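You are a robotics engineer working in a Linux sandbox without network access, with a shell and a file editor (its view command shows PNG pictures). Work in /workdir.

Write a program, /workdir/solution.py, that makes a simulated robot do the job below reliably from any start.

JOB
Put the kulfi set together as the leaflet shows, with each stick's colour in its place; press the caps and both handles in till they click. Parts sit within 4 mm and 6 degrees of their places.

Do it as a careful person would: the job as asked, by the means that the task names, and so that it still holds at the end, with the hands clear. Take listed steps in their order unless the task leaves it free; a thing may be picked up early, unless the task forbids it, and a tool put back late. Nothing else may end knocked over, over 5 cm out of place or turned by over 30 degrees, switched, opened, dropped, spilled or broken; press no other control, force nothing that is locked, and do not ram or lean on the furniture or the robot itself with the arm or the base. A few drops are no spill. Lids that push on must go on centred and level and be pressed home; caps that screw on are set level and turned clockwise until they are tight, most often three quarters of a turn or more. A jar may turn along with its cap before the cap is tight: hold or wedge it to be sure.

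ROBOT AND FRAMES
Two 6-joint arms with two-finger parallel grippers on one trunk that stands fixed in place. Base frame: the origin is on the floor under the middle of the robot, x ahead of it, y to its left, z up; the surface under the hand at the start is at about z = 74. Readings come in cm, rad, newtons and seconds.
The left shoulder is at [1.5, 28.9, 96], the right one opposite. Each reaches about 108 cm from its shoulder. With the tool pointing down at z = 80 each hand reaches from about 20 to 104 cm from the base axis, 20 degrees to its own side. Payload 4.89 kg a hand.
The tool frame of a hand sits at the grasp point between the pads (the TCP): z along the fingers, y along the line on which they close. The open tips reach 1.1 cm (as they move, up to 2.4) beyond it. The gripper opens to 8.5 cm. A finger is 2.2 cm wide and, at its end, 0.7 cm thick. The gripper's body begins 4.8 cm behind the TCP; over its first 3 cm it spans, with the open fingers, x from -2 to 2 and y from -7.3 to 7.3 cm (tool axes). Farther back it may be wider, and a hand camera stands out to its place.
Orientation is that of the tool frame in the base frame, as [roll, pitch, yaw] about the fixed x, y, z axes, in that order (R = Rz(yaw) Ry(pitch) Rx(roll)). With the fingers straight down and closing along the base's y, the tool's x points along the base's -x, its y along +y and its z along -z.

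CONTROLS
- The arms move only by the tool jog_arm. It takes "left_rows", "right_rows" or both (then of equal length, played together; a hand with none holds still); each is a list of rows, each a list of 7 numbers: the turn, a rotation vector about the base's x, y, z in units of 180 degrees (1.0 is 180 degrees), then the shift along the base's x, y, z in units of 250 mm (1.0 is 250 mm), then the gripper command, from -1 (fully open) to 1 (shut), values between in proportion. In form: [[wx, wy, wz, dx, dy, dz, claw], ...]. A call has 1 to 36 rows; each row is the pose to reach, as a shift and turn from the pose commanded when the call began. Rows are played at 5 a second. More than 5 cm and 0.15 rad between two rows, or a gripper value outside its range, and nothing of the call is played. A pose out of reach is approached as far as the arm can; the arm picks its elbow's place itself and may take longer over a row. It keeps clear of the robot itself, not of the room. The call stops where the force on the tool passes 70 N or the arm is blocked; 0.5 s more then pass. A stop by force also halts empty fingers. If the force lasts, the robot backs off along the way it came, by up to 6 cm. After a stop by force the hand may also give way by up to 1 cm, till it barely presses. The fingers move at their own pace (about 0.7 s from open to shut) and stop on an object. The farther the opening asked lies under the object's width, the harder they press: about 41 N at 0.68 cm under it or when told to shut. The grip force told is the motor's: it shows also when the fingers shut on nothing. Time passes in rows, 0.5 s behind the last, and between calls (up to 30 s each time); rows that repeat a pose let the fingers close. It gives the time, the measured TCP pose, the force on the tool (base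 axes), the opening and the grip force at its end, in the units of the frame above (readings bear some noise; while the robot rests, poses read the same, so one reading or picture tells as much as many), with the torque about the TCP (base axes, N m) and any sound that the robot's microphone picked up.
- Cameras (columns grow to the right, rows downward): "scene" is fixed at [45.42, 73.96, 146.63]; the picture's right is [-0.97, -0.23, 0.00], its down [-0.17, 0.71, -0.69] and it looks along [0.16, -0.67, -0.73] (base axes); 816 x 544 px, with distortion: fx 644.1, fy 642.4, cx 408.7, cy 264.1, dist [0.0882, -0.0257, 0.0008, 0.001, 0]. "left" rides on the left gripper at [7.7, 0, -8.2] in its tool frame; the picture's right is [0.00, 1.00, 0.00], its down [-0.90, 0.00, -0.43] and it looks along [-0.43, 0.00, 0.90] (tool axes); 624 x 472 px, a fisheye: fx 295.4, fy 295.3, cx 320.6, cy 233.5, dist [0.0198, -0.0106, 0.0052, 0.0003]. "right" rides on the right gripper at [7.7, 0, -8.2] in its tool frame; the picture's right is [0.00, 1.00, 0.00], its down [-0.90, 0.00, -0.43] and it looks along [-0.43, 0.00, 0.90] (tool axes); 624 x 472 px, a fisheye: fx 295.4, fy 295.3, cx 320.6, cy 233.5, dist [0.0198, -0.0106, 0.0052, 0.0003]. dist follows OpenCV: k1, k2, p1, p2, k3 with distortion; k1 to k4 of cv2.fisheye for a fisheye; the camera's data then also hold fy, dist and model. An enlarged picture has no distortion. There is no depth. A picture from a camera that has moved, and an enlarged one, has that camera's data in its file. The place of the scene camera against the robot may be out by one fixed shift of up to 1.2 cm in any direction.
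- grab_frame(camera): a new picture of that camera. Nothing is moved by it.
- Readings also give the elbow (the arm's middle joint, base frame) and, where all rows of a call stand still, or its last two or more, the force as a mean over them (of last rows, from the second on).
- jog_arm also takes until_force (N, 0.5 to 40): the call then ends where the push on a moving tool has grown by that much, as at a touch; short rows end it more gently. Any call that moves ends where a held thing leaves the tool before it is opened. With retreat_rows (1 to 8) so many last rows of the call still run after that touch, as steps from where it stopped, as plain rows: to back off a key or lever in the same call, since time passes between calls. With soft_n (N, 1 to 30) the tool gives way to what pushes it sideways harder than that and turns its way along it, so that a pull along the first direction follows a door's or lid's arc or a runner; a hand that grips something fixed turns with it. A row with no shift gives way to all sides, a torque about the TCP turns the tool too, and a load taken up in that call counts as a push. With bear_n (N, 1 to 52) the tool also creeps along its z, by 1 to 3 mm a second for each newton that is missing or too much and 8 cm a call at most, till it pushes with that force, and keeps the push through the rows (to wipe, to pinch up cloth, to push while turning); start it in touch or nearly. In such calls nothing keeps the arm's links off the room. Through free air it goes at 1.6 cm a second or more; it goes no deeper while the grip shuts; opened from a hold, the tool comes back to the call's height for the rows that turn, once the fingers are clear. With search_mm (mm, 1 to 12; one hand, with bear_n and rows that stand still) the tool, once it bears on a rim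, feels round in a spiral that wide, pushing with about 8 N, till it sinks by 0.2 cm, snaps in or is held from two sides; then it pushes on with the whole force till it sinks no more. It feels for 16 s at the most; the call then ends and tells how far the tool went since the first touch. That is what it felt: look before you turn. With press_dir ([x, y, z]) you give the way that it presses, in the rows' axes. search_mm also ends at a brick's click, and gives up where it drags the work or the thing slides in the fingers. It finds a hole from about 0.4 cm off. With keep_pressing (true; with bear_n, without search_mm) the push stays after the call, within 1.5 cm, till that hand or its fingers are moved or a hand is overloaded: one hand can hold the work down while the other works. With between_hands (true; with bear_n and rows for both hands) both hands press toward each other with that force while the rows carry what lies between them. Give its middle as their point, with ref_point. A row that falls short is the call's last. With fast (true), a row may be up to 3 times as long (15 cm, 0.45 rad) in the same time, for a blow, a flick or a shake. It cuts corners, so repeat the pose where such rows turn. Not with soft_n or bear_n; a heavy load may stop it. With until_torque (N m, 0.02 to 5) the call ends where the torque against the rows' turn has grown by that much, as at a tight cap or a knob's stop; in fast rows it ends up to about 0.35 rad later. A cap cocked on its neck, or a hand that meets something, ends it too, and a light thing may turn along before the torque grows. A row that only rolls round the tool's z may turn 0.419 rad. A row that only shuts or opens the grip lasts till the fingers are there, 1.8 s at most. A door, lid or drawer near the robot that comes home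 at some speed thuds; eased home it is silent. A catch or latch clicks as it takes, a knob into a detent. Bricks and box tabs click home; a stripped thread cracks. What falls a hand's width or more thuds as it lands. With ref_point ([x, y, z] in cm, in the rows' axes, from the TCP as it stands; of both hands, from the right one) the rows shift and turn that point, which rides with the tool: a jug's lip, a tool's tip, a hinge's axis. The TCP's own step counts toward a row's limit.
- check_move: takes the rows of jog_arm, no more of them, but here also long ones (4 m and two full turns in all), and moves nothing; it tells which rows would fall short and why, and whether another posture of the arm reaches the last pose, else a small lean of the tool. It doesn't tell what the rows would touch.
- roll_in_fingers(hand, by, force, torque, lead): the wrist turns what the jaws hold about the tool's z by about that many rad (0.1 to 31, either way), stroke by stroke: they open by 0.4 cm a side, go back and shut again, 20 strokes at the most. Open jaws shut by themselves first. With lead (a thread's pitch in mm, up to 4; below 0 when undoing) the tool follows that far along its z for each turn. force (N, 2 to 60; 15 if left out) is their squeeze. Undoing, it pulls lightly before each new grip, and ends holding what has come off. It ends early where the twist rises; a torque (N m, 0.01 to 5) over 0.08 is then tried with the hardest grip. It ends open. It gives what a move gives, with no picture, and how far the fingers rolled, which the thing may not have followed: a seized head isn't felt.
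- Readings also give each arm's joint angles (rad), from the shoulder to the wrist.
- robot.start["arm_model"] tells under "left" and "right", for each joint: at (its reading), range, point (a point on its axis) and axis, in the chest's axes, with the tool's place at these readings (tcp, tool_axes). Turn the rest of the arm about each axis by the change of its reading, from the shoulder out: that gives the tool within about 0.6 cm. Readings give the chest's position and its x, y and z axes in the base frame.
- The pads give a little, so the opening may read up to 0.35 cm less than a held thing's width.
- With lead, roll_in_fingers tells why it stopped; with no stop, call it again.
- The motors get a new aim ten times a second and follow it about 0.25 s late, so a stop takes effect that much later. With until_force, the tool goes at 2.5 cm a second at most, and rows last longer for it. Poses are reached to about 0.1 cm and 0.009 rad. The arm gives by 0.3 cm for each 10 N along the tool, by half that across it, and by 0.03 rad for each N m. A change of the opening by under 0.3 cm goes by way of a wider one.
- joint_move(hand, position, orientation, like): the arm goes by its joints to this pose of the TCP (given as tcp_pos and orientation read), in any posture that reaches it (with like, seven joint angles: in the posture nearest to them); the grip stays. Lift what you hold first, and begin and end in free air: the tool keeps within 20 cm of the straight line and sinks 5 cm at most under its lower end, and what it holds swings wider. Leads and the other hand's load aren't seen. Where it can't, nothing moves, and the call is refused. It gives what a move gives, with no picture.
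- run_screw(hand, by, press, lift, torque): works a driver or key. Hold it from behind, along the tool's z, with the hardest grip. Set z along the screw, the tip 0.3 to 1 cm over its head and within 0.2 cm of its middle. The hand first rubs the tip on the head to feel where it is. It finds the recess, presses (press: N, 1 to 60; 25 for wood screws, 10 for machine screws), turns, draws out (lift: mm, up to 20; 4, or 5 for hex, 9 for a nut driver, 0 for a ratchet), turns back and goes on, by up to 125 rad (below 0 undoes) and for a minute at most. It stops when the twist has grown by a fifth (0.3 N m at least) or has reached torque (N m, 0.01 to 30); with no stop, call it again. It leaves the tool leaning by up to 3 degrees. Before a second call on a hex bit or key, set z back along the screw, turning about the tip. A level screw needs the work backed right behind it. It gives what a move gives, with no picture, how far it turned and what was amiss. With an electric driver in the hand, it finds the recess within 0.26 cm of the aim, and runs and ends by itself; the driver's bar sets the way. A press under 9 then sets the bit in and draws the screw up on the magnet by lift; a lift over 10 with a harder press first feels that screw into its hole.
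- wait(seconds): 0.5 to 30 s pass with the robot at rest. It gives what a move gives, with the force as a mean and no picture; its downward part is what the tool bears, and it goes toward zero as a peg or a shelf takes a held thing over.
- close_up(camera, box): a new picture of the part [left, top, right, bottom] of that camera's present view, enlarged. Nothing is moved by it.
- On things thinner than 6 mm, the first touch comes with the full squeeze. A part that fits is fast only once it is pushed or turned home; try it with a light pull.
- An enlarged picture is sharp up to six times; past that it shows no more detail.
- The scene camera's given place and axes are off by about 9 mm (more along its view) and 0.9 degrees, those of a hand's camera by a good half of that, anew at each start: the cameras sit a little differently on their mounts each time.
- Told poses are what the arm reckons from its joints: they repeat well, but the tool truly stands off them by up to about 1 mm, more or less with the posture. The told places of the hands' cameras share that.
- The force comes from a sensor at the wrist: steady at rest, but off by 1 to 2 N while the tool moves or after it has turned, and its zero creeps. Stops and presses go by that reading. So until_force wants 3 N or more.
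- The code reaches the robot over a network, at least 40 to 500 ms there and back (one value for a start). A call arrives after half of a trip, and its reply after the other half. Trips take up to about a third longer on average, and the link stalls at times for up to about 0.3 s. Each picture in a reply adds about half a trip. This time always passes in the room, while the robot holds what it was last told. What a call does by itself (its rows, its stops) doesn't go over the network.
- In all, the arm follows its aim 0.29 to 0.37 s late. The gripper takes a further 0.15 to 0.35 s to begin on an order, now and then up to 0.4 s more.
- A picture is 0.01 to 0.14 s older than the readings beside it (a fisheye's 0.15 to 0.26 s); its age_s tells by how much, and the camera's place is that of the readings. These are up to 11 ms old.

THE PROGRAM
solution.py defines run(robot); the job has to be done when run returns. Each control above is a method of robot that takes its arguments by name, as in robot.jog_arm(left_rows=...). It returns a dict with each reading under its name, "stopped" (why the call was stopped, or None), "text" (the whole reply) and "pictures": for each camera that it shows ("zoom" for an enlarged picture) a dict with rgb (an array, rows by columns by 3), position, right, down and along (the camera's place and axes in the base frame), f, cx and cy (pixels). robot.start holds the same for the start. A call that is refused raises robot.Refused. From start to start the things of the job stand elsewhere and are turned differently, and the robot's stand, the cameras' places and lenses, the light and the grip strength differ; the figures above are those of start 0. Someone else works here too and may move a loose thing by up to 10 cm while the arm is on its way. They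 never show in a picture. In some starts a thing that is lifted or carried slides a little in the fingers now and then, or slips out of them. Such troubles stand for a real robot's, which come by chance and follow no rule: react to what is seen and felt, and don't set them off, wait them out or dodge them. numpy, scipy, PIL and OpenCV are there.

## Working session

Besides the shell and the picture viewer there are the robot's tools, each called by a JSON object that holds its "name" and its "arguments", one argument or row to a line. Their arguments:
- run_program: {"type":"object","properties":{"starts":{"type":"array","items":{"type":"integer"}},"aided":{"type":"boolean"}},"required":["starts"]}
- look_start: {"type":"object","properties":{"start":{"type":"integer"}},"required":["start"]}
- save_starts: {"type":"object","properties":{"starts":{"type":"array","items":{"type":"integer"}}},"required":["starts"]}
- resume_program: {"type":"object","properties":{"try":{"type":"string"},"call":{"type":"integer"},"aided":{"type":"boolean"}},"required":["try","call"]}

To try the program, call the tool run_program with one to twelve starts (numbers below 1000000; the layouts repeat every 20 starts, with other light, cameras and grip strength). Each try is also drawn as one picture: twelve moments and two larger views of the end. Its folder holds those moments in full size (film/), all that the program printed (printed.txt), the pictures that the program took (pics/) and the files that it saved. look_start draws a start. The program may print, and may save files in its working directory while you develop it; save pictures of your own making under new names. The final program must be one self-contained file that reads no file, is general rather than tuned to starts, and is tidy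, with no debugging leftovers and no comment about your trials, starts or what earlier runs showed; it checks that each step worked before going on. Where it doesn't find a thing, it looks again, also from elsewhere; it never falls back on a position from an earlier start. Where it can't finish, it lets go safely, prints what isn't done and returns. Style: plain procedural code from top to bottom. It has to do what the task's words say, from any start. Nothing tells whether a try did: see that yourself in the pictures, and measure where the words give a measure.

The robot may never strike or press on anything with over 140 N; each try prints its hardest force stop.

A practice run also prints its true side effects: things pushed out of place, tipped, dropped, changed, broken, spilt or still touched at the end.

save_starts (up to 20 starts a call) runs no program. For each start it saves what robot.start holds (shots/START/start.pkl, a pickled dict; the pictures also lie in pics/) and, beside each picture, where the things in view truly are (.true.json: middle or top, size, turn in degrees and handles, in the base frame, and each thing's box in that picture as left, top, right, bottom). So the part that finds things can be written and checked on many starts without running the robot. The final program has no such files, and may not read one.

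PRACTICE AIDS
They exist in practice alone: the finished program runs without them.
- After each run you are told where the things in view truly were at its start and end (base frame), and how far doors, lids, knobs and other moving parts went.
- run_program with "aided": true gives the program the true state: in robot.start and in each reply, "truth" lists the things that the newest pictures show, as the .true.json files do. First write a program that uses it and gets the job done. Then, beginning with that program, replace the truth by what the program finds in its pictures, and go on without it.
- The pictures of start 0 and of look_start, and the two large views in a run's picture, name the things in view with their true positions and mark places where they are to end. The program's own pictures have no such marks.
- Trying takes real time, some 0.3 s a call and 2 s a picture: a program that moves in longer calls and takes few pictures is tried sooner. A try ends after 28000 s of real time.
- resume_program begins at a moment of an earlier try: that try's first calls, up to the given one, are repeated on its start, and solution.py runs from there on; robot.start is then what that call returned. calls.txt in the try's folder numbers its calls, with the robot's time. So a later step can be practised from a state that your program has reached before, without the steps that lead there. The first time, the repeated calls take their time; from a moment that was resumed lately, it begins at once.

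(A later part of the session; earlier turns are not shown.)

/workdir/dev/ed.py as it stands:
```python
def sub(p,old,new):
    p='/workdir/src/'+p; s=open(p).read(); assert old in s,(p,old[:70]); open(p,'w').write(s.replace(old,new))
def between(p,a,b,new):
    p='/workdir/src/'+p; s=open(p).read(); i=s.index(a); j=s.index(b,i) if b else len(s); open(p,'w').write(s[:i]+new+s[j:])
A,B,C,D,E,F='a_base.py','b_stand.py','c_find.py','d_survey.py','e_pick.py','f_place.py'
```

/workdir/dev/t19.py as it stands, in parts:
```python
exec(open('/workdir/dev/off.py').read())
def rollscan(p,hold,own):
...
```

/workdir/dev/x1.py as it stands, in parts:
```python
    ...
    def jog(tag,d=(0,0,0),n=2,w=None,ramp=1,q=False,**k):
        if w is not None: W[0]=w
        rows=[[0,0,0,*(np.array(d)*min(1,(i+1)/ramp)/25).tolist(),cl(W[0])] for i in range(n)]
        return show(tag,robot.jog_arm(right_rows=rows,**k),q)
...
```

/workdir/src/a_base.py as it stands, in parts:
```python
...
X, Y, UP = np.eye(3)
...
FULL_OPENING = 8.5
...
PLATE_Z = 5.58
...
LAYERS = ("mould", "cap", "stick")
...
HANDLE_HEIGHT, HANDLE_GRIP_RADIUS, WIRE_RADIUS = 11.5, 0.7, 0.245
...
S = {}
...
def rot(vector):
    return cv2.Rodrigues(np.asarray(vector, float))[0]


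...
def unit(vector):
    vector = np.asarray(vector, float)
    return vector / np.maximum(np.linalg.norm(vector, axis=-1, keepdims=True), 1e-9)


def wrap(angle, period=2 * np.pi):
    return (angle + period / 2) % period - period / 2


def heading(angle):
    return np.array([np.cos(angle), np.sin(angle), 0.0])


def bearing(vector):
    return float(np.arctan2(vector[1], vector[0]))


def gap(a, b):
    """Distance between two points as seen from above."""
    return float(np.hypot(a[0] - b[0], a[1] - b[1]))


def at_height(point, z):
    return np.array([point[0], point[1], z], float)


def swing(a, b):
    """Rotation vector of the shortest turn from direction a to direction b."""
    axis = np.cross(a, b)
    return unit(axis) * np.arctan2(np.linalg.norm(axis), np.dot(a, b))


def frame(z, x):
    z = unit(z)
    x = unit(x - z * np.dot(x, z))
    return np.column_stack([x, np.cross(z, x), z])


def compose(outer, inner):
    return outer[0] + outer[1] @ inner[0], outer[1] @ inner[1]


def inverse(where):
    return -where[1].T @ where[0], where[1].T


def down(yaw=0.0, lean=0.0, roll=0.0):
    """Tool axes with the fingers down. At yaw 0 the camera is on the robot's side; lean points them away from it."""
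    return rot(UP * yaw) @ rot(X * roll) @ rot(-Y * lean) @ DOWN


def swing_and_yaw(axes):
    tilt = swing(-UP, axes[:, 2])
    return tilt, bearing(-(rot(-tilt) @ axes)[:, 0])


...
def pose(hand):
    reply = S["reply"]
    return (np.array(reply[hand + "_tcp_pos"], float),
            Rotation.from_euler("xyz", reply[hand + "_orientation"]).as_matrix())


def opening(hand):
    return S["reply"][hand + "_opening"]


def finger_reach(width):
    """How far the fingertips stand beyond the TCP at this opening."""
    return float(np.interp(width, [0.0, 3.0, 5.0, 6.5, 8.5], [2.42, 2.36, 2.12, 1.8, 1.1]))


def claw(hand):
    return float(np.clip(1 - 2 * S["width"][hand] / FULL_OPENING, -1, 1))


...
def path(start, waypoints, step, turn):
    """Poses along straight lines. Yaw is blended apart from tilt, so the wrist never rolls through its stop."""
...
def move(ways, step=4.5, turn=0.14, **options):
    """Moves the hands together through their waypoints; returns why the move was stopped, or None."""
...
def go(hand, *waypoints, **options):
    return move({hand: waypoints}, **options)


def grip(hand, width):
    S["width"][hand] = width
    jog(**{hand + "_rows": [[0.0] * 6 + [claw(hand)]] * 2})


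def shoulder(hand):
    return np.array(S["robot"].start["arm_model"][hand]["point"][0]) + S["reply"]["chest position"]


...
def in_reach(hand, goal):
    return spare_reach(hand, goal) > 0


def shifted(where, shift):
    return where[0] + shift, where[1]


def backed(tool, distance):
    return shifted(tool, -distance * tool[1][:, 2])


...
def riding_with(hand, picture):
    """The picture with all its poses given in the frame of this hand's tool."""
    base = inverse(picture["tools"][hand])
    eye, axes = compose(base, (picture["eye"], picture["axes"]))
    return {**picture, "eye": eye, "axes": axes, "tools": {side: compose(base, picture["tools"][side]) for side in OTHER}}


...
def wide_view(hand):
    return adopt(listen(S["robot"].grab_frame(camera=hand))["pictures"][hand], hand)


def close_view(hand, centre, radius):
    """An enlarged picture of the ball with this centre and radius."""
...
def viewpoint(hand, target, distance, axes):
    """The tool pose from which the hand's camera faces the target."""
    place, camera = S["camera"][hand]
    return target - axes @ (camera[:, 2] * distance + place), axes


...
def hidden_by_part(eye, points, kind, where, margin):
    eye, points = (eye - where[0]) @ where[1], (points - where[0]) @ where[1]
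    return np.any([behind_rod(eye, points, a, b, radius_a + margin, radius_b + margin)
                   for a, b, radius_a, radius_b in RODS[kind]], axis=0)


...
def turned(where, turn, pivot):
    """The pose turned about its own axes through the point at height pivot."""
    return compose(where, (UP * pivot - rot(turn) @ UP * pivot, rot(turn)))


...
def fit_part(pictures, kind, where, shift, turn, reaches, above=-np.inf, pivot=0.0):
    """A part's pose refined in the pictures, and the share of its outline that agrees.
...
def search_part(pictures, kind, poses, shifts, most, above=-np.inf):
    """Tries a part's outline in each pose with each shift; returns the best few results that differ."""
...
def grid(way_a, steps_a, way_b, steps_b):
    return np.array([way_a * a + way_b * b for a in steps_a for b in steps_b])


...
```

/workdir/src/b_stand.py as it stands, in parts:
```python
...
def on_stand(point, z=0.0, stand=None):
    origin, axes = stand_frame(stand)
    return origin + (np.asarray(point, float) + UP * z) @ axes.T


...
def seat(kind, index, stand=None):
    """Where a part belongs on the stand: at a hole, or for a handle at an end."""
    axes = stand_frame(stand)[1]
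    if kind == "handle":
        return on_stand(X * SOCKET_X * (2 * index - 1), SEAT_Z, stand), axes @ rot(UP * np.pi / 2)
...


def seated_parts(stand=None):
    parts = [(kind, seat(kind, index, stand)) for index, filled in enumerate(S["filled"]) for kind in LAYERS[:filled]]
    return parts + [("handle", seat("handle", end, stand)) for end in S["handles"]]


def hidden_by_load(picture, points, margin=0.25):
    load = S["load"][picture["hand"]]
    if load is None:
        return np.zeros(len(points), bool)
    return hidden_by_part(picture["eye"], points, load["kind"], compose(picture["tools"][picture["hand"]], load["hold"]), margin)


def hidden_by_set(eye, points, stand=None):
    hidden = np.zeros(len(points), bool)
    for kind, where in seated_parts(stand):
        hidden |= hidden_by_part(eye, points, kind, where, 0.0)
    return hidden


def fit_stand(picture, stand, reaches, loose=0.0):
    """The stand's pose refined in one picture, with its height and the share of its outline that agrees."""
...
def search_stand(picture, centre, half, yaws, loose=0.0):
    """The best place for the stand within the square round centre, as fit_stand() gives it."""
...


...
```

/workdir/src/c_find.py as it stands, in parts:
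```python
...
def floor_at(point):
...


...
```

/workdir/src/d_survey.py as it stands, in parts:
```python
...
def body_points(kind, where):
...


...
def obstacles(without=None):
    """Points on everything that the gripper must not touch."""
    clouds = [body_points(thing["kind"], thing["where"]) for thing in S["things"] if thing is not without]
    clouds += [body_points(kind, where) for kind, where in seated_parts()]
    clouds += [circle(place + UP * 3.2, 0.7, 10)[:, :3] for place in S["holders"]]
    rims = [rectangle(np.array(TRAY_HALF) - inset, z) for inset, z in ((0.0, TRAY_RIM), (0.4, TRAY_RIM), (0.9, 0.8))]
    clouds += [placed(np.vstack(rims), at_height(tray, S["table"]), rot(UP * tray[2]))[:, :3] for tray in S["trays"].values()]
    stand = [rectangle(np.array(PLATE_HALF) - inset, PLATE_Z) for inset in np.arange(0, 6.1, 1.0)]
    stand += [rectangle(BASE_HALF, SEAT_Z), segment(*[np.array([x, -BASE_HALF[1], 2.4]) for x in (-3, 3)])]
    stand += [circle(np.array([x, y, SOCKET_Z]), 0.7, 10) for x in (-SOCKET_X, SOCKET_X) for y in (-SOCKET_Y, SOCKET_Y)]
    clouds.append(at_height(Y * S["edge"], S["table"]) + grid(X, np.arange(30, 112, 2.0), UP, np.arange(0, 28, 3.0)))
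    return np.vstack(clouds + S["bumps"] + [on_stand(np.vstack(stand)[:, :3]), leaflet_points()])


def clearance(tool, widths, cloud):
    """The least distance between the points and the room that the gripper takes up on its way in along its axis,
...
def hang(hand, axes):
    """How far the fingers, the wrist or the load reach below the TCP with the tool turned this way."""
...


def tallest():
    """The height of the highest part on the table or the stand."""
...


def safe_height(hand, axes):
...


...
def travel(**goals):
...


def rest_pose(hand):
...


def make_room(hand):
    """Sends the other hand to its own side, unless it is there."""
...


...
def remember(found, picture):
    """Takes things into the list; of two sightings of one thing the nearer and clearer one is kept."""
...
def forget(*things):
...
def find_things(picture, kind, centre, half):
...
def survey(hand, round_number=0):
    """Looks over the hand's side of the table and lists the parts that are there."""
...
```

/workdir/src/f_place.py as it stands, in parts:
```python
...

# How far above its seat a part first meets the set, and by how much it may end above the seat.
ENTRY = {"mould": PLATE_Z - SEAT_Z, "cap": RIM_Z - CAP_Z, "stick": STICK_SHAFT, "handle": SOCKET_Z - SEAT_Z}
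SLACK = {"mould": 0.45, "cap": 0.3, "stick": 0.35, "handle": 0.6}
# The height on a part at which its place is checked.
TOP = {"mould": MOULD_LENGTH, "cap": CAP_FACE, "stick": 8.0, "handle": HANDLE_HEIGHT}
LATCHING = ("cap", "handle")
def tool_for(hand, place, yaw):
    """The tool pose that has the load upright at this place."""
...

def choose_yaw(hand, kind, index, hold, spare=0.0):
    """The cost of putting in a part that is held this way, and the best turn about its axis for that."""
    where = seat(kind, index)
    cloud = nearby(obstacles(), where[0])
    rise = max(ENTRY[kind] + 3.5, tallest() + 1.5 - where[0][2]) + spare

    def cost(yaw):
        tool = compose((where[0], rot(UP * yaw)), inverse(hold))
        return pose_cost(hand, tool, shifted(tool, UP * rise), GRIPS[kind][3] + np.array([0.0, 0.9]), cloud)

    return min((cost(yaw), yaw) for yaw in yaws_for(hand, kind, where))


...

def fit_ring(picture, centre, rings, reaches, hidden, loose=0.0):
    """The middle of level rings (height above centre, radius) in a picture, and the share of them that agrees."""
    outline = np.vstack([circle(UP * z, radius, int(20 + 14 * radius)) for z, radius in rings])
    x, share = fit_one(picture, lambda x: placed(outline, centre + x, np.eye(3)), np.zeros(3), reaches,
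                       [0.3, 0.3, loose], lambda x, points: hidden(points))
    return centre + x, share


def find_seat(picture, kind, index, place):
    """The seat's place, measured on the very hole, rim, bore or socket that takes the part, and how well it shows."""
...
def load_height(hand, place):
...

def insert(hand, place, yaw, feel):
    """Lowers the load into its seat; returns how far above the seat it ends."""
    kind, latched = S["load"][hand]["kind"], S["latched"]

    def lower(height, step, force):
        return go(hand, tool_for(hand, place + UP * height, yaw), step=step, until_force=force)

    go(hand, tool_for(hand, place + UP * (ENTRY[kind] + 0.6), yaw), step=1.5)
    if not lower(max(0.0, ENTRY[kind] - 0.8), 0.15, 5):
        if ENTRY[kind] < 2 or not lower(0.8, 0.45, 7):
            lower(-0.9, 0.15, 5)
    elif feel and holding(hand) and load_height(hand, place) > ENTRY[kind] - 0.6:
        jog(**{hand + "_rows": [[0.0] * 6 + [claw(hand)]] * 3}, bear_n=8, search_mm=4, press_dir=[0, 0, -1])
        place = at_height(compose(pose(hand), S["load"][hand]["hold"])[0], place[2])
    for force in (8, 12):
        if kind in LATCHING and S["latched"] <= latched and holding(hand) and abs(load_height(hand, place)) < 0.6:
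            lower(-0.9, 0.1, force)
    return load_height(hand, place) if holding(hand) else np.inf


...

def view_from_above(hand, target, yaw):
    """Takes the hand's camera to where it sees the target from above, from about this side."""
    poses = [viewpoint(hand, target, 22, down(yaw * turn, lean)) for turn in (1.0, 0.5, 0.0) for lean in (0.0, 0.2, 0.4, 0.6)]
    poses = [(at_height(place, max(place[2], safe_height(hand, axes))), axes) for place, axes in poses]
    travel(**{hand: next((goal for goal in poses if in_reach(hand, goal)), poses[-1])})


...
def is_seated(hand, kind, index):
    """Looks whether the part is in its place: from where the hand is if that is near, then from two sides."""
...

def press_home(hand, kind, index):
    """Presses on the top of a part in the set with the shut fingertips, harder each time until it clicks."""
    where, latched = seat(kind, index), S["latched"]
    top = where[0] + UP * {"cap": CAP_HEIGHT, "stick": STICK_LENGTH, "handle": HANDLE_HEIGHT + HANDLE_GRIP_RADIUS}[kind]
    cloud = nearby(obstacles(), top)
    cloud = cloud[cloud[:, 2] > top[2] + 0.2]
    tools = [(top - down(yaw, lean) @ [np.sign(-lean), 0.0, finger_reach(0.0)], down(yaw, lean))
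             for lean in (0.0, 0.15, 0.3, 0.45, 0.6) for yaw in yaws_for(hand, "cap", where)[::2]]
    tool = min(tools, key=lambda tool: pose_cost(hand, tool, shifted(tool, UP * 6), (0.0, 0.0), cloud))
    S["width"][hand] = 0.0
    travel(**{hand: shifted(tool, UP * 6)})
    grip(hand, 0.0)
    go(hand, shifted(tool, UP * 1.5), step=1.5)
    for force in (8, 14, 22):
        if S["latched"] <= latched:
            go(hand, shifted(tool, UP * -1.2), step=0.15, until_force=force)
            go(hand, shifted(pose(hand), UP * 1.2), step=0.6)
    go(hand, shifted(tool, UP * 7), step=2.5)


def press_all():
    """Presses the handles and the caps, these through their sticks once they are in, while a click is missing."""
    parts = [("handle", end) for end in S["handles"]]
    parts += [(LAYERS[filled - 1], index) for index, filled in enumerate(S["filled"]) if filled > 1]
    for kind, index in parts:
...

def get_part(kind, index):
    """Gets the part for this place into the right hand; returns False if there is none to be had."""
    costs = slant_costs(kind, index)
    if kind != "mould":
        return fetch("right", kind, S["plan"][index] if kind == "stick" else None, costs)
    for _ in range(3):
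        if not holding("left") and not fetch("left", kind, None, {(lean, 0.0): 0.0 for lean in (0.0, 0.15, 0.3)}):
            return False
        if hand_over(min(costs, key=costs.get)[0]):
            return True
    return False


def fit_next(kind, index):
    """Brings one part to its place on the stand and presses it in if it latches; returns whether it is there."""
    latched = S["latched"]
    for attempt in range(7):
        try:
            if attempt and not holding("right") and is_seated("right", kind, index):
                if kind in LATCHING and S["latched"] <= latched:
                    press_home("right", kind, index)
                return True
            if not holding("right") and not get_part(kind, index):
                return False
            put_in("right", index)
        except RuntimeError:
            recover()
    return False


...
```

```bash
cd /workdir && cat > src/e_pick.py <<'EOF'


# ---------------------------------------------------------------- taking hold
# A load is a dict of its kind, the grip on it, its pose in the tool's frame (hold) and the opening at which it is held.

# For each grip: the point of the part that the pads meet, how far beyond the TCP, the opening before, the part's width.
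# A mould is picked up by its tip and passed on to be held by its rim. A cap in a tight spot is taken by its boss.
GRIPS = {"tip": (2.2 * UP, 1.0, 5.0, 2.95), "mould": (8.2 * UP, 0.5, 6.0, 4.0),
         "cap": (0.6 * UP, 1.85, 6.5, 4.8), "boss": (1.6 * UP, 2.1, 2.6, 1.5),
         "stick": (9.1 * UP, 1.0, 3.0, 1.33), "handle": (HANDLE_HEIGHT * UP, 1.0, 3.5, 1.37)}
LEANS = (0.0, 0.15, 0.3, 0.45, 0.6)


def slants(kind):
    """The ways (lean, roll) in which the tool may stand slanted on a part."""
    rolls = (0.0, 0.15, -0.15, 0.3, -0.3, 0.45, -0.45) if kind == "handle" else (0.0,)
    return [(lean, roll) for lean in LEANS for roll in rolls if np.hypot(lean, roll) < 0.61]


def nearby(cloud, point):
    return cloud[np.hypot(*(cloud - point)[:, :2].T) < 28]


def pose_cost(hand, tool, above, widths, cloud):
    """How awkward a tool pose is, reached from the pose above: near other things, far rolled or slanted."""
    if not in_reach(hand, tool) or not in_reach(hand, above):
        return np.inf
    tilt, yaw = swing_and_yaw(tool[1])
    room = clearance(tool, widths, cloud)
    return 3 * max(0, 1.0 - room) + 25 * max(0, 0.25 - room) + 0.3 * abs(yaw - bearing(tool[0] - shoulder(hand))) \
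        + 2.5 * np.linalg.norm(tilt)


def yaws_for(hand, kind, where):
    if kind == "handle":
        return [yaw for yaw in bearing(where[1][:, 0]) + np.pi * np.arange(-2, 3) if abs(yaw) < 3.1]
    return [yaw for yaw in bearing(where[0] - shoulder(hand)) + 0.13 * np.arange(-19, 20) if abs(yaw) < 3.0]


def hover_over(hand, tool):
    """The pose on the tool's own axis from which the camera looks at what it is about to grip."""
    return backed(tool, max(8.0, (safe_height(hand, tool[1]) - tool[0][2]) / -tool[1][2, 2]))


def grasp_pose(name, where, axes):
    """The tool pose for a grip. On a cap a leaning tool stands so that the fingers' lower corners clear what is below."""
    point, depth = GRIPS[name][:2]
    place, lean = where[0] + where[1] @ point - axes[:, 2] * depth, axes[2, 0]
    if name == "cap":
        place = place + UP * 1.1 * abs(lean)
    if name == "boss":
        along = min(0.8, 3 * abs(lean))
        place = place + axes[:, 0] * along * np.sign(lean) + UP * (1.1 - along) * abs(lean)
    return place, axes


def choose_grasp(hand, thing, options):
    """The handiest grasp of the thing: its cost, the grip and the tool's axes.

    options tells for each (grip, lean, roll) what holding the thing that way costs later on.
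    """
    kind, where = thing["kind"], thing["where"]
    cloud = nearby(obstacles(without=thing), where[0])
    best = np.inf, None, None
    for (name, *slant), later in sorted(options.items(), key=lambda item: item[1]):
        if later + 2.5 * np.hypot(*slant) < best[0]:
            for yaw in yaws_for(hand, kind, where):
                tool = grasp_pose(name, where, down(yaw, *slant))
                cost = later + pose_cost(hand, tool, hover_over(hand, tool), GRIPS[name][2:], cloud)
                if cost < best[0] and in_reach(hand, shifted(tool, UP * 16)):
                    best = cost, name, tool[1]
    return best


def squared(kind, hold):
    """The hold with the part's x axis, which its symmetry leaves free, nearest to the tool's -x."""
    x = -X if kind != "handle" else -hold[1][:, 0] * np.sign(hold[1][0, 0])
    return hold[0], frame(hold[1][:, 2], x)


def centred(name, hold):
    """The hold as the pads make it: the part midway between them, with its round side flat against them."""
    point = GRIPS[name][0]
    middle = (hold[0] + hold[1] @ point) * [1, 0, 1]
    along = hold[1][:, 0 if name == "handle" else 2]
    axes = rot(swing(along, unit(along * [1, 0, 1]))) @ hold[1]
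    return middle - axes @ point, axes


def take(hand, kind, name, where):
    """Shuts the fingers on a part with this grip; returns whether it is held."""
    width = GRIPS[name][3]
    grip(hand, max(0.0, width - 1.1))
    if abs(opening(hand) - width) > 0.45:
        return False
    hold = squared(kind, centred(name, compose(inverse(pose(hand)), where)))
    S["load"][hand] = {"kind": kind, "grip": name, "hold": hold, "width": opening(hand)}
    return True


def holding(hand):
    """Whether the hand still has its load; one that has gone is struck off."""
    load = S["load"][hand]
    if load is not None and opening(hand) < load["width"] - 0.7:
        S["load"][hand] = None
    return S["load"][hand] is not None


def let_go(hand, spare=1.0):
    grip(hand, min(FULL_OPENING, opening(hand) + spare))
    S["load"][hand] = None


def reach_in(hand, name, tool):
    """Brings the open fingers round a part, gently at the end; returns whether they got there."""
    go(hand, backed(tool, 6.0), step=2.5)
    if name == "boss":
        go(hand, backed(tool, 0.8), step=0.5, until_force=6)
        if go(hand, shifted(tool, -0.7 * UP), step=0.15, until_force=4) and pose(hand)[0][2] < tool[0][2] + 0.45:
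            go(hand, shifted(pose(hand), 0.08 * UP))
            return True
        return False
    return not go(hand, tool, step=0.5, until_force=6) or np.linalg.norm(pose(hand)[0] - tool[0]) < 0.3


def look_again(hand, thing, middle):
    """The thing as it is seen from close by, where it was or near there; None if it has gone."""
    kind, place = thing["kind"], thing["where"][0]
    forget(thing)
    for half in (2.5, 12.0):
        picture = close_view(hand, middle, 6.0) if half < 5 else wide_view(hand)
        found = [new for new in find_things(picture, kind, place, half) if new.get("colour") == thing.get("colour")
                 and all(gap(old["where"][0], new["where"][0]) > 2 for old in S["things"] if old["kind"] == kind)]
        if found:
            new = min(found, key=lambda new: gap(new["where"][0], place))
            remember([new], picture)
            return new
    return None


def pick_up(hand, thing, options):
    """Takes a part from where it stands and lifts it; returns whether it is held."""
    kind, S["bumps"] = thing["kind"], []
    for _ in range(4):
        _, name, axes = choose_grasp(hand, thing, options)
        if name is None:
            break
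        point, _, before, _ = GRIPS[name]
        S["width"][hand] = before
        travel(**{hand: hover_over(hand, grasp_pose(name, thing["where"], axes))})
        expected, thing = thing, look_again(hand, thing, thing["where"][0] + thing["where"][1] @ point)
        if thing is None:
            return False
        if gap(thing["where"][0], expected["where"][0]) > 1.0:
            continue
        if kind == "handle":
            axes = rot(UP * wrap(bearing(thing["where"][1][:, 0]) - bearing(expected["where"][1][:, 0]), np.pi)) @ axes
        tool = grasp_pose(name, thing["where"], axes)
        go(hand, hover_over(hand, tool), step=2.5)
        if not reach_in(hand, name, tool):
            tips = [(0.0, side * (before / 2 + 0.4), finger_reach(before)) for side in (-1, 1)]
            S["bumps"].append(pose(hand)[0] + np.array(tips) @ pose(hand)[1].T)
        elif take(hand, kind, name, thing["where"]):
            forget(thing)
            S["bumps"] = []
            go(hand, shifted(tool, UP * 4.5), step=1.5)
            return holding(hand)
        grip(hand, before)
        go(hand, hover_over(hand, tool), step=2.5)
    forget(thing)
    return False


def set_down(hand):
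    """Lowers the load on to the freest spot of the hand's tray and lets it go there."""
    load, cloud = S["load"][hand], obstacles()
    middle = S["trays"].get(hand, rest_pose(hand)[0])
    axes = pose(hand)[1]
    axes = rot(swing(axes @ load["hold"][1][:, 2] * np.sign((axes @ load["hold"][1])[2, 2]), UP)) @ axes
    spots = at_height(middle, floor_at(middle) + hang(hand, axes)) + grid(X, np.arange(-10, 11, 2.0), Y, np.arange(-10, 11, 2.0))
    spot = max(spots, key=lambda spot: in_reach(hand, (spot, axes)) * np.hypot(*(cloud - spot)[:, :2].T).min())
    make_room(hand)
    travel(**{hand: (spot + UP * 4, axes)})
    go(hand, (spot - UP * 1.5, axes), step=0.3, until_force=4)
    let_go(hand, 1.5)
    go(hand, backed(pose(hand), 6.0), step=1.5)


def fetch(hand, kind, colour, options):
    """Gets a part of this kind into the hand, looking the table over again if none is known."""
    for round_number in range(1, 5):
        for _ in range(6):
            things = [thing for thing in S["things"] if thing["kind"] == kind and thing.get("colour") == colour]
            if not things:
                break
            if pick_up(hand, min(things, key=lambda thing: choose_grasp(hand, thing, options)[0]), options):
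                return True
        make_room(hand)
        S["width"][hand] = FULL_OPENING
        survey(hand, round_number)
    return False


def view_load(hand):
    """An enlarged picture of the load and of what lies just beyond it."""
    load = S["load"][hand]
    where = compose(pose(hand), load["hold"])
    height, radius = {"mould": (6.0, 6.0), "cap": (0.0, 5.5), "stick": (6.0, 6.0), "handle": (8.0, 8.0)}[load["kind"]]
    return close_view(hand, where[0] + where[1][:, 2] * height, radius)


def ways_to_slide(load, own):
    """How a load may have moved in the fingers, as far as its own or the other hand's camera can tell.

    Returns the turns and the shifts to try, and how far a fit may shift and turn it from there.
    """
    across = load["hold"][1][1]
    if load["kind"] == "handle" and own:
        return (grid(X, np.arange(-0.2, 0.201, 0.008), across, [0.0]),
                grid(Y, np.arange(-0.4, 0.41, 0.04), UP, np.arange(-0.6, 0.61, 0.2)), (0.03, 0.15, 0.3), (0.03, 0.003, 0))
    if load["kind"] == "handle":
        return (grid(X, np.arange(-0.3, 0.301, 0.025), across, np.arange(-0.15, 0.151, 0.05)),
                grid(X, np.arange(-1.5, 1.51, 0.15), UP, np.arange(-3, 3.01, 0.15)), (0.3, 0.2, 0.3), (0.05, 0.05, 0))
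    turn = {"mould": (0.03, 0.05, 0), "cap": (0.02, 0.04, 0), "stick": (0.01, 0.04, 0)}[load["kind"]]
    return (grid(X, [0.0], across, np.arange(-0.3, 0.301, 0.03)),
            grid(X, np.arange(-1.5, 1.51, 0.09), UP, np.arange(-3, 3.01, 0.09)),
            (0.4, 0.15 if own else 0.2, 0.4), turn if own else (0.05, 0.05, 0))


def measure_hold(hand, pictures):
    """Measures how the load sits in the fingers, where it may have slid; returns the share of it that agrees."""
    load, own = S["load"][hand], pictures[0]["hand"] == hand
    kind, hold, pivot = load["kind"], load["hold"], GRIPS[load["grip"]][0][2]
    pictures = [riding_with(hand, picture) for picture in pictures]
    turns, shifts, shift, turn = ways_to_slide(load, own)
    best = fit_part(pictures, kind, hold, np.minimum(shift, (0.2, 0.2, 0.1)), turn, (0.4, 0.25, 0.15, 0.1), pivot=pivot)
    if best[1] < 0.85 or kind == "handle":
        bar = best[1] + 0.06 * (kind != "handle")
        for start in search_part(pictures, kind, [turned(hold, vector, pivot) for vector in turns], shifts, 5):
            other = fit_part(pictures, kind, start, shift, turn, (0.2, 0.15, 0.1, 0.06, 0.06), pivot=pivot)
            if other[1] > bar:
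                best, bar = other, other[1]
    if best[1] > (0.6 if kind == "handle" else 0.4):
        load["hold"] = squared(kind, best[0] if own or kind != "handle" else centred(load["grip"], best[0]))
    return best[1]


def show_load():
    """Holds the right hand's load before the left camera, turned two ways, and measures how it is held."""
    place, pictures = np.array([58.0, -6.0, S["table"] + 36]), []
    for yaw in sorted((-0.8, 0.8), key=lambda yaw: abs(yaw - swing_and_yaw(pose("right")[1])[1])):
        middle = place + down(yaw) @ (S["load"]["right"]["hold"][0] + 6 * S["load"]["right"]["hold"][1][:, 2])
        travel(right=(place, down(yaw)), left=viewpoint("left", middle, 28, down(-np.pi / 2, 0.8)))
        pictures.append(close_view("left", middle, 10.0))
    travel(left=rest_pose("left"))
    return measure_hold("right", pictures)


def hand_over(lean):
    """Passes a mould from the left hand, which has its tip, to the right, which takes it by the rim with this lean."""
    way = heading(-0.96)
    middle = np.array([58.0, 0.0, S["table"] + 28])
    giver = middle - 4 * way, frame(way, np.cross(way, UP))

    def taker(where):
        return grasp_pose("mould", where, frame(where[1][:, 2], -UP) @ down(0.0, lean))

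    standby = backed(taker((middle - 5.2 * way, frame(way, UP))), 11.5)
    S["width"]["right"] = GRIPS["mould"][2]
    travel(right=(standby[0], down(-0.5)))
    travel(left=giver, right=standby)
    for _ in range(3):
        if not holding("left"):
            break
        measure_hold("left", [close_view("right", middle + 2 * way, 6.5)])
        where = compose(pose("left"), S["load"]["left"]["hold"])
        if reach_in("right", "mould", taker(where)) and take("right", "mould", "mould", where):
            let_go("left", 2.5)
            break
        grip("right", GRIPS["mould"][2])
        go("right", standby)
    go("left", backed(giver, 9.0))
    move({"left": [rest_pose("left")], "right": [(pose("right")[0], down(-0.3, lean))]})
    return holding("right")
EOF
cat > /tmp/e3.py <<'EOF'
import sys; sys.path.insert(0,'/workdir/dev')
from ed import *
between(F,'def choose_yaw(','def fit_ring(','''def choose_yaw(hand, kind, index, name, hold, spare=0.0):
    """The cost of putting in a part that is held this way, and the best turn about its axis for that."""
    where = seat(kind, index)
    cloud = nearby(obstacles(without=(kind, index)), where[0])
    rise = max(ENTRY[kind] + 3.5, tallest() + 1.5 - where[0][2]) + spare

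    def cost(yaw):
        tool = compose((where[0], rot(UP * yaw)), inverse(hold))
        return pose_cost(hand, tool, shifted(tool, UP * rise), GRIPS[name][3] + np.array([0.0, 0.9]), cloud)

    return min((cost(yaw), yaw) for yaw in yaws_for(hand, kind, where))


def nominal_hold(name, slant):
    return inverse(grasp_pose(name, (np.zeros(3), np.eye(3)), down(0.0, *slant)))


def hold_costs(kind, index):
    """For each grip and slant of the right hand, what it costs to put the part in."""
    return {(name, *slant): extra + choose_yaw("right", kind, index, name, nominal_hold(name, slant), 3.0)[0]
            for name, extra in ((kind, 0.0), ("boss", 3.0))[:1 + (kind == "cap")] for slant in slants(kind)}


def track_stand(hand, picture):
    """Checks in a picture that the stand is where it was, and follows it if it isn't; returns whether it was."""
    stand, _, share = fit_stand(picture, S["stand"], (0.4, 0.25, 0.15, 0.1), 0.3)
    if share > 0.48:
        S["stand"] = stand
        return True
    centre = on_stand(np.zeros(3), PLATE_Z)
    for lean in (0.0, 0.3):
        travel(**{hand: viewpoint(hand, centre + X * 6, 42, down(0.0, lean))})
        stand, _, share = search_stand(wide_view(hand), centre, 14, S["stand"][2] + np.arange(-0.8, 0.81, 0.04), 0.3)
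        if share > 0.45:
            S["stand"] = stand
            break
    return False


''')
between(F,'def insert(','def view_from_above(','''def bear_down(hand, force, **options):
    jog(**{hand + "_rows": [[0.0] * 6 + [claw(hand)]] * 5}, bear_n=force, press_dir=[0, 0, -1], **options)


def insert(hand, place, yaw, feel):
    """Lowers the load into its seat and presses it till it clicks, if it latches; returns whether it is home."""
    kind, latched = S["load"][hand]["kind"], S["latched"]

    def lower(height, step, force):
        return go(hand, tool_for(hand, place + UP * height, yaw), step=step, until_force=force)

    def height():
        return load_height(hand, place) if holding(hand) else np.inf

    go(hand, tool_for(hand, place + UP * (ENTRY[kind] + 0.6), yaw), step=1.5)
    if not lower(max(0.0, ENTRY[kind] - 0.8), 0.15, 5):
        if ENTRY[kind] < 2 or not lower(0.8, 0.45, 7):
            lower(-0.9, 0.15, 5)
    elif feel and S["latched"] <= latched and abs(height() - ENTRY[kind]) < 0.6:
        bear_down(hand, 8, search_mm=4)
    if kind not in LATCHING:
        return -0.65 < height() < 0.45
    for force in (8, 14):
        if S["latched"] <= latched and abs(height()) < 0.6:
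            bear_down(hand, force)
    return S["latched"] > latched


def release(hand, latched):
    """Lets the load go in its seat. A part that latches is pressed as it is let go, and again if it comes loose."""
    kind, width = S["load"][hand]["kind"], S["width"][hand]
    for force in (6, 8, 10, 12, 15):
        if kind in LATCHING:
            grip(hand, width)
            bear_down(hand, force)
        let_go(hand, 0.9)
        if kind not in LATCHING or S["latched"] > latched:
            break
    go(hand, backed(pose(hand), 8.0), step=2.5)


def line_up(hand, index, yaw):
    """Brings the load over its seat and measures both in the same pictures. Returns the seat's place and the turn
    for the load, or None if the load or the stand is not as expected."""
    kind = S["load"][hand]["kind"]
    place = seat(kind, index)[0]
    aside = heading(yaw) * 2.5 + UP * 5.0 if kind == "cap" else UP * 3.0
    travel(**{hand: tool_for(hand, place + UP * ENTRY[kind] + aside, yaw)})
    if not holding(hand) or not track_stand(hand, close_view(hand, place + UP * ENTRY[kind], 13.0)):
        return None
    if kind == "handle":
        yaw += wrap(bearing(seat(kind, index)[1][:, 0]) - yaw, np.pi)
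    place = seat(kind, index)[0]
    for height in (None, 1.2)[:1 if kind in ("mould", "cap") else 2]:
        if height:
            go(hand, tool_for(hand, place + UP * (ENTRY[kind] + height), yaw), step=1.5)
        picture = view_load(hand)
        if measure_hold(hand, [picture]) < 0.6 and kind == "handle" or not holding(hand):
            return None
        place, _ = find_seat(picture, kind, index, place)
    return place, yaw


def put_in(hand, index):
    """Puts the load into its place on the stand and lets it go there, unless it is lost or will not go in."""
    load, latched = S["load"][hand], S["latched"]
    kind = load["kind"]
    for attempt in range(6):
        if kind == "handle" and attempt % 2:
            show_load()
        cost, yaw = choose_yaw(hand, kind, index, load["grip"], load["hold"])
        if not holding(hand) or cost == np.inf:
            return
        aim = line_up(hand, index, yaw)
        if aim is None:
            continue
        if insert(hand, *aim, attempt > 0 or kind == "handle") and holding(hand):
            return release(hand, latched)
        rise = ENTRY[kind] + 1.5 - load_height(hand, aim[0]) if holding(hand) else 8.0
        go(hand, shifted(pose(hand), UP * rise), step=1.0)


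''')
between(F,'def press_home(','def get_part(','''def press_home(hand, kind, index):
    """Takes hold of a cap or a handle in the set again and presses it till it clicks."""
    slant = min(slants(kind), key=lambda slant: choose_yaw(hand, kind, index, kind, nominal_hold(kind, slant))[0])
    yaw = choose_yaw(hand, kind, index, kind, nominal_hold(kind, slant))[1]
    tool, latched = grasp_pose(kind, seat(kind, index), down(yaw, *slant)), S["latched"]
    S["width"][hand] = GRIPS[kind][3] + 1.2
    travel(**{hand: hover_over(hand, tool)})
    if reach_in(hand, kind, tool) and take(hand, kind, kind, seat(kind, index)):
        release(hand, min(latched, S["latched"]))
    else:
        grip(hand, GRIPS[kind][3] + 1.2)
        go(hand, hover_over(hand, tool), step=2.5)


def press_all():
    """Presses the handles and the caps in turn while a click is missing; returns whether all are latched."""
    parts = [("handle", end) for end in S["handles"]] + [("cap", index) for index, filled in enumerate(S["filled"]) if filled > 1]
    for kind, index in parts:
        if S["latched"] < len(parts) and is_seated("right", kind, index):
            press_home("right", kind, index)
    return S["latched"] >= len(parts)


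''')
between(F,'def get_part(','def fit_next(','''def get_part(kind, index):
    """Gets the part for this place into the right hand; returns False if there is none to be had."""
    options = hold_costs(kind, index)
    if kind != "mould":
        return fetch("right", kind, S["plan"][index] if kind == "stick" else None, options)
    for _ in range(3):
        if not holding("left") and not fetch("left", kind, None, {("tip", lean, 0.0): 0.0 for lean in LEANS[:3]}):
            return False
        if hand_over(min(options, key=options.get)[1]):
            return True
    return False


''')
sub(F,'''# How far above its seat a part first meets the set, and by how much it may end above the seat.''','''# How far above its seat a part first meets the set.''')
sub(F,'''SLACK = {"mould": 0.45, "cap": 0.3, "stick": 0.35, "handle": 0.6}
''','')
sub(D,'''    """Points on everything that the gripper must not touch."""''','''    """Points on everything that the gripper must not touch; without is a thing, or a place (kind, index) of the set."""''')
sub(D,'''    clouds += [body_points(kind, where) for kind, where in seated_parts()]''','''    clouds += [body_points(kind, seat(kind, index)) for kind, index in seated_parts() if (kind, index) != without]''')
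between(B,'def seated_parts(','def hidden_by_load(','''def seated_parts():
    parts = [(kind, index) for index, filled in enumerate(S["filled"]) for kind in LAYERS[:filled]]
    return parts + [("handle", end) for end in S["handles"]]


''')
sub(B,'''    for kind, where in seated_parts(stand):
        hidden |= hidden_by_part(eye, points, kind, where, 0.0)''','''    for kind, index in seated_parts():
        hidden |= hidden_by_part(eye, points, kind, seat(kind, index, stand), 0.0)''')
EOF
python /tmp/e3.py && grep -n "grip_of\|slant_costs\|SLACK\|seated_parts" src/*.py
```

```text
src/b_stand.py:32:def seated_parts():
src/b_stand.py:46:    for kind, index in seated_parts():
src/d_survey.py:20:    clouds += [body_points(kind, seat(kind, index)) for kind, index in seated_parts() if (kind, index) != without]
```

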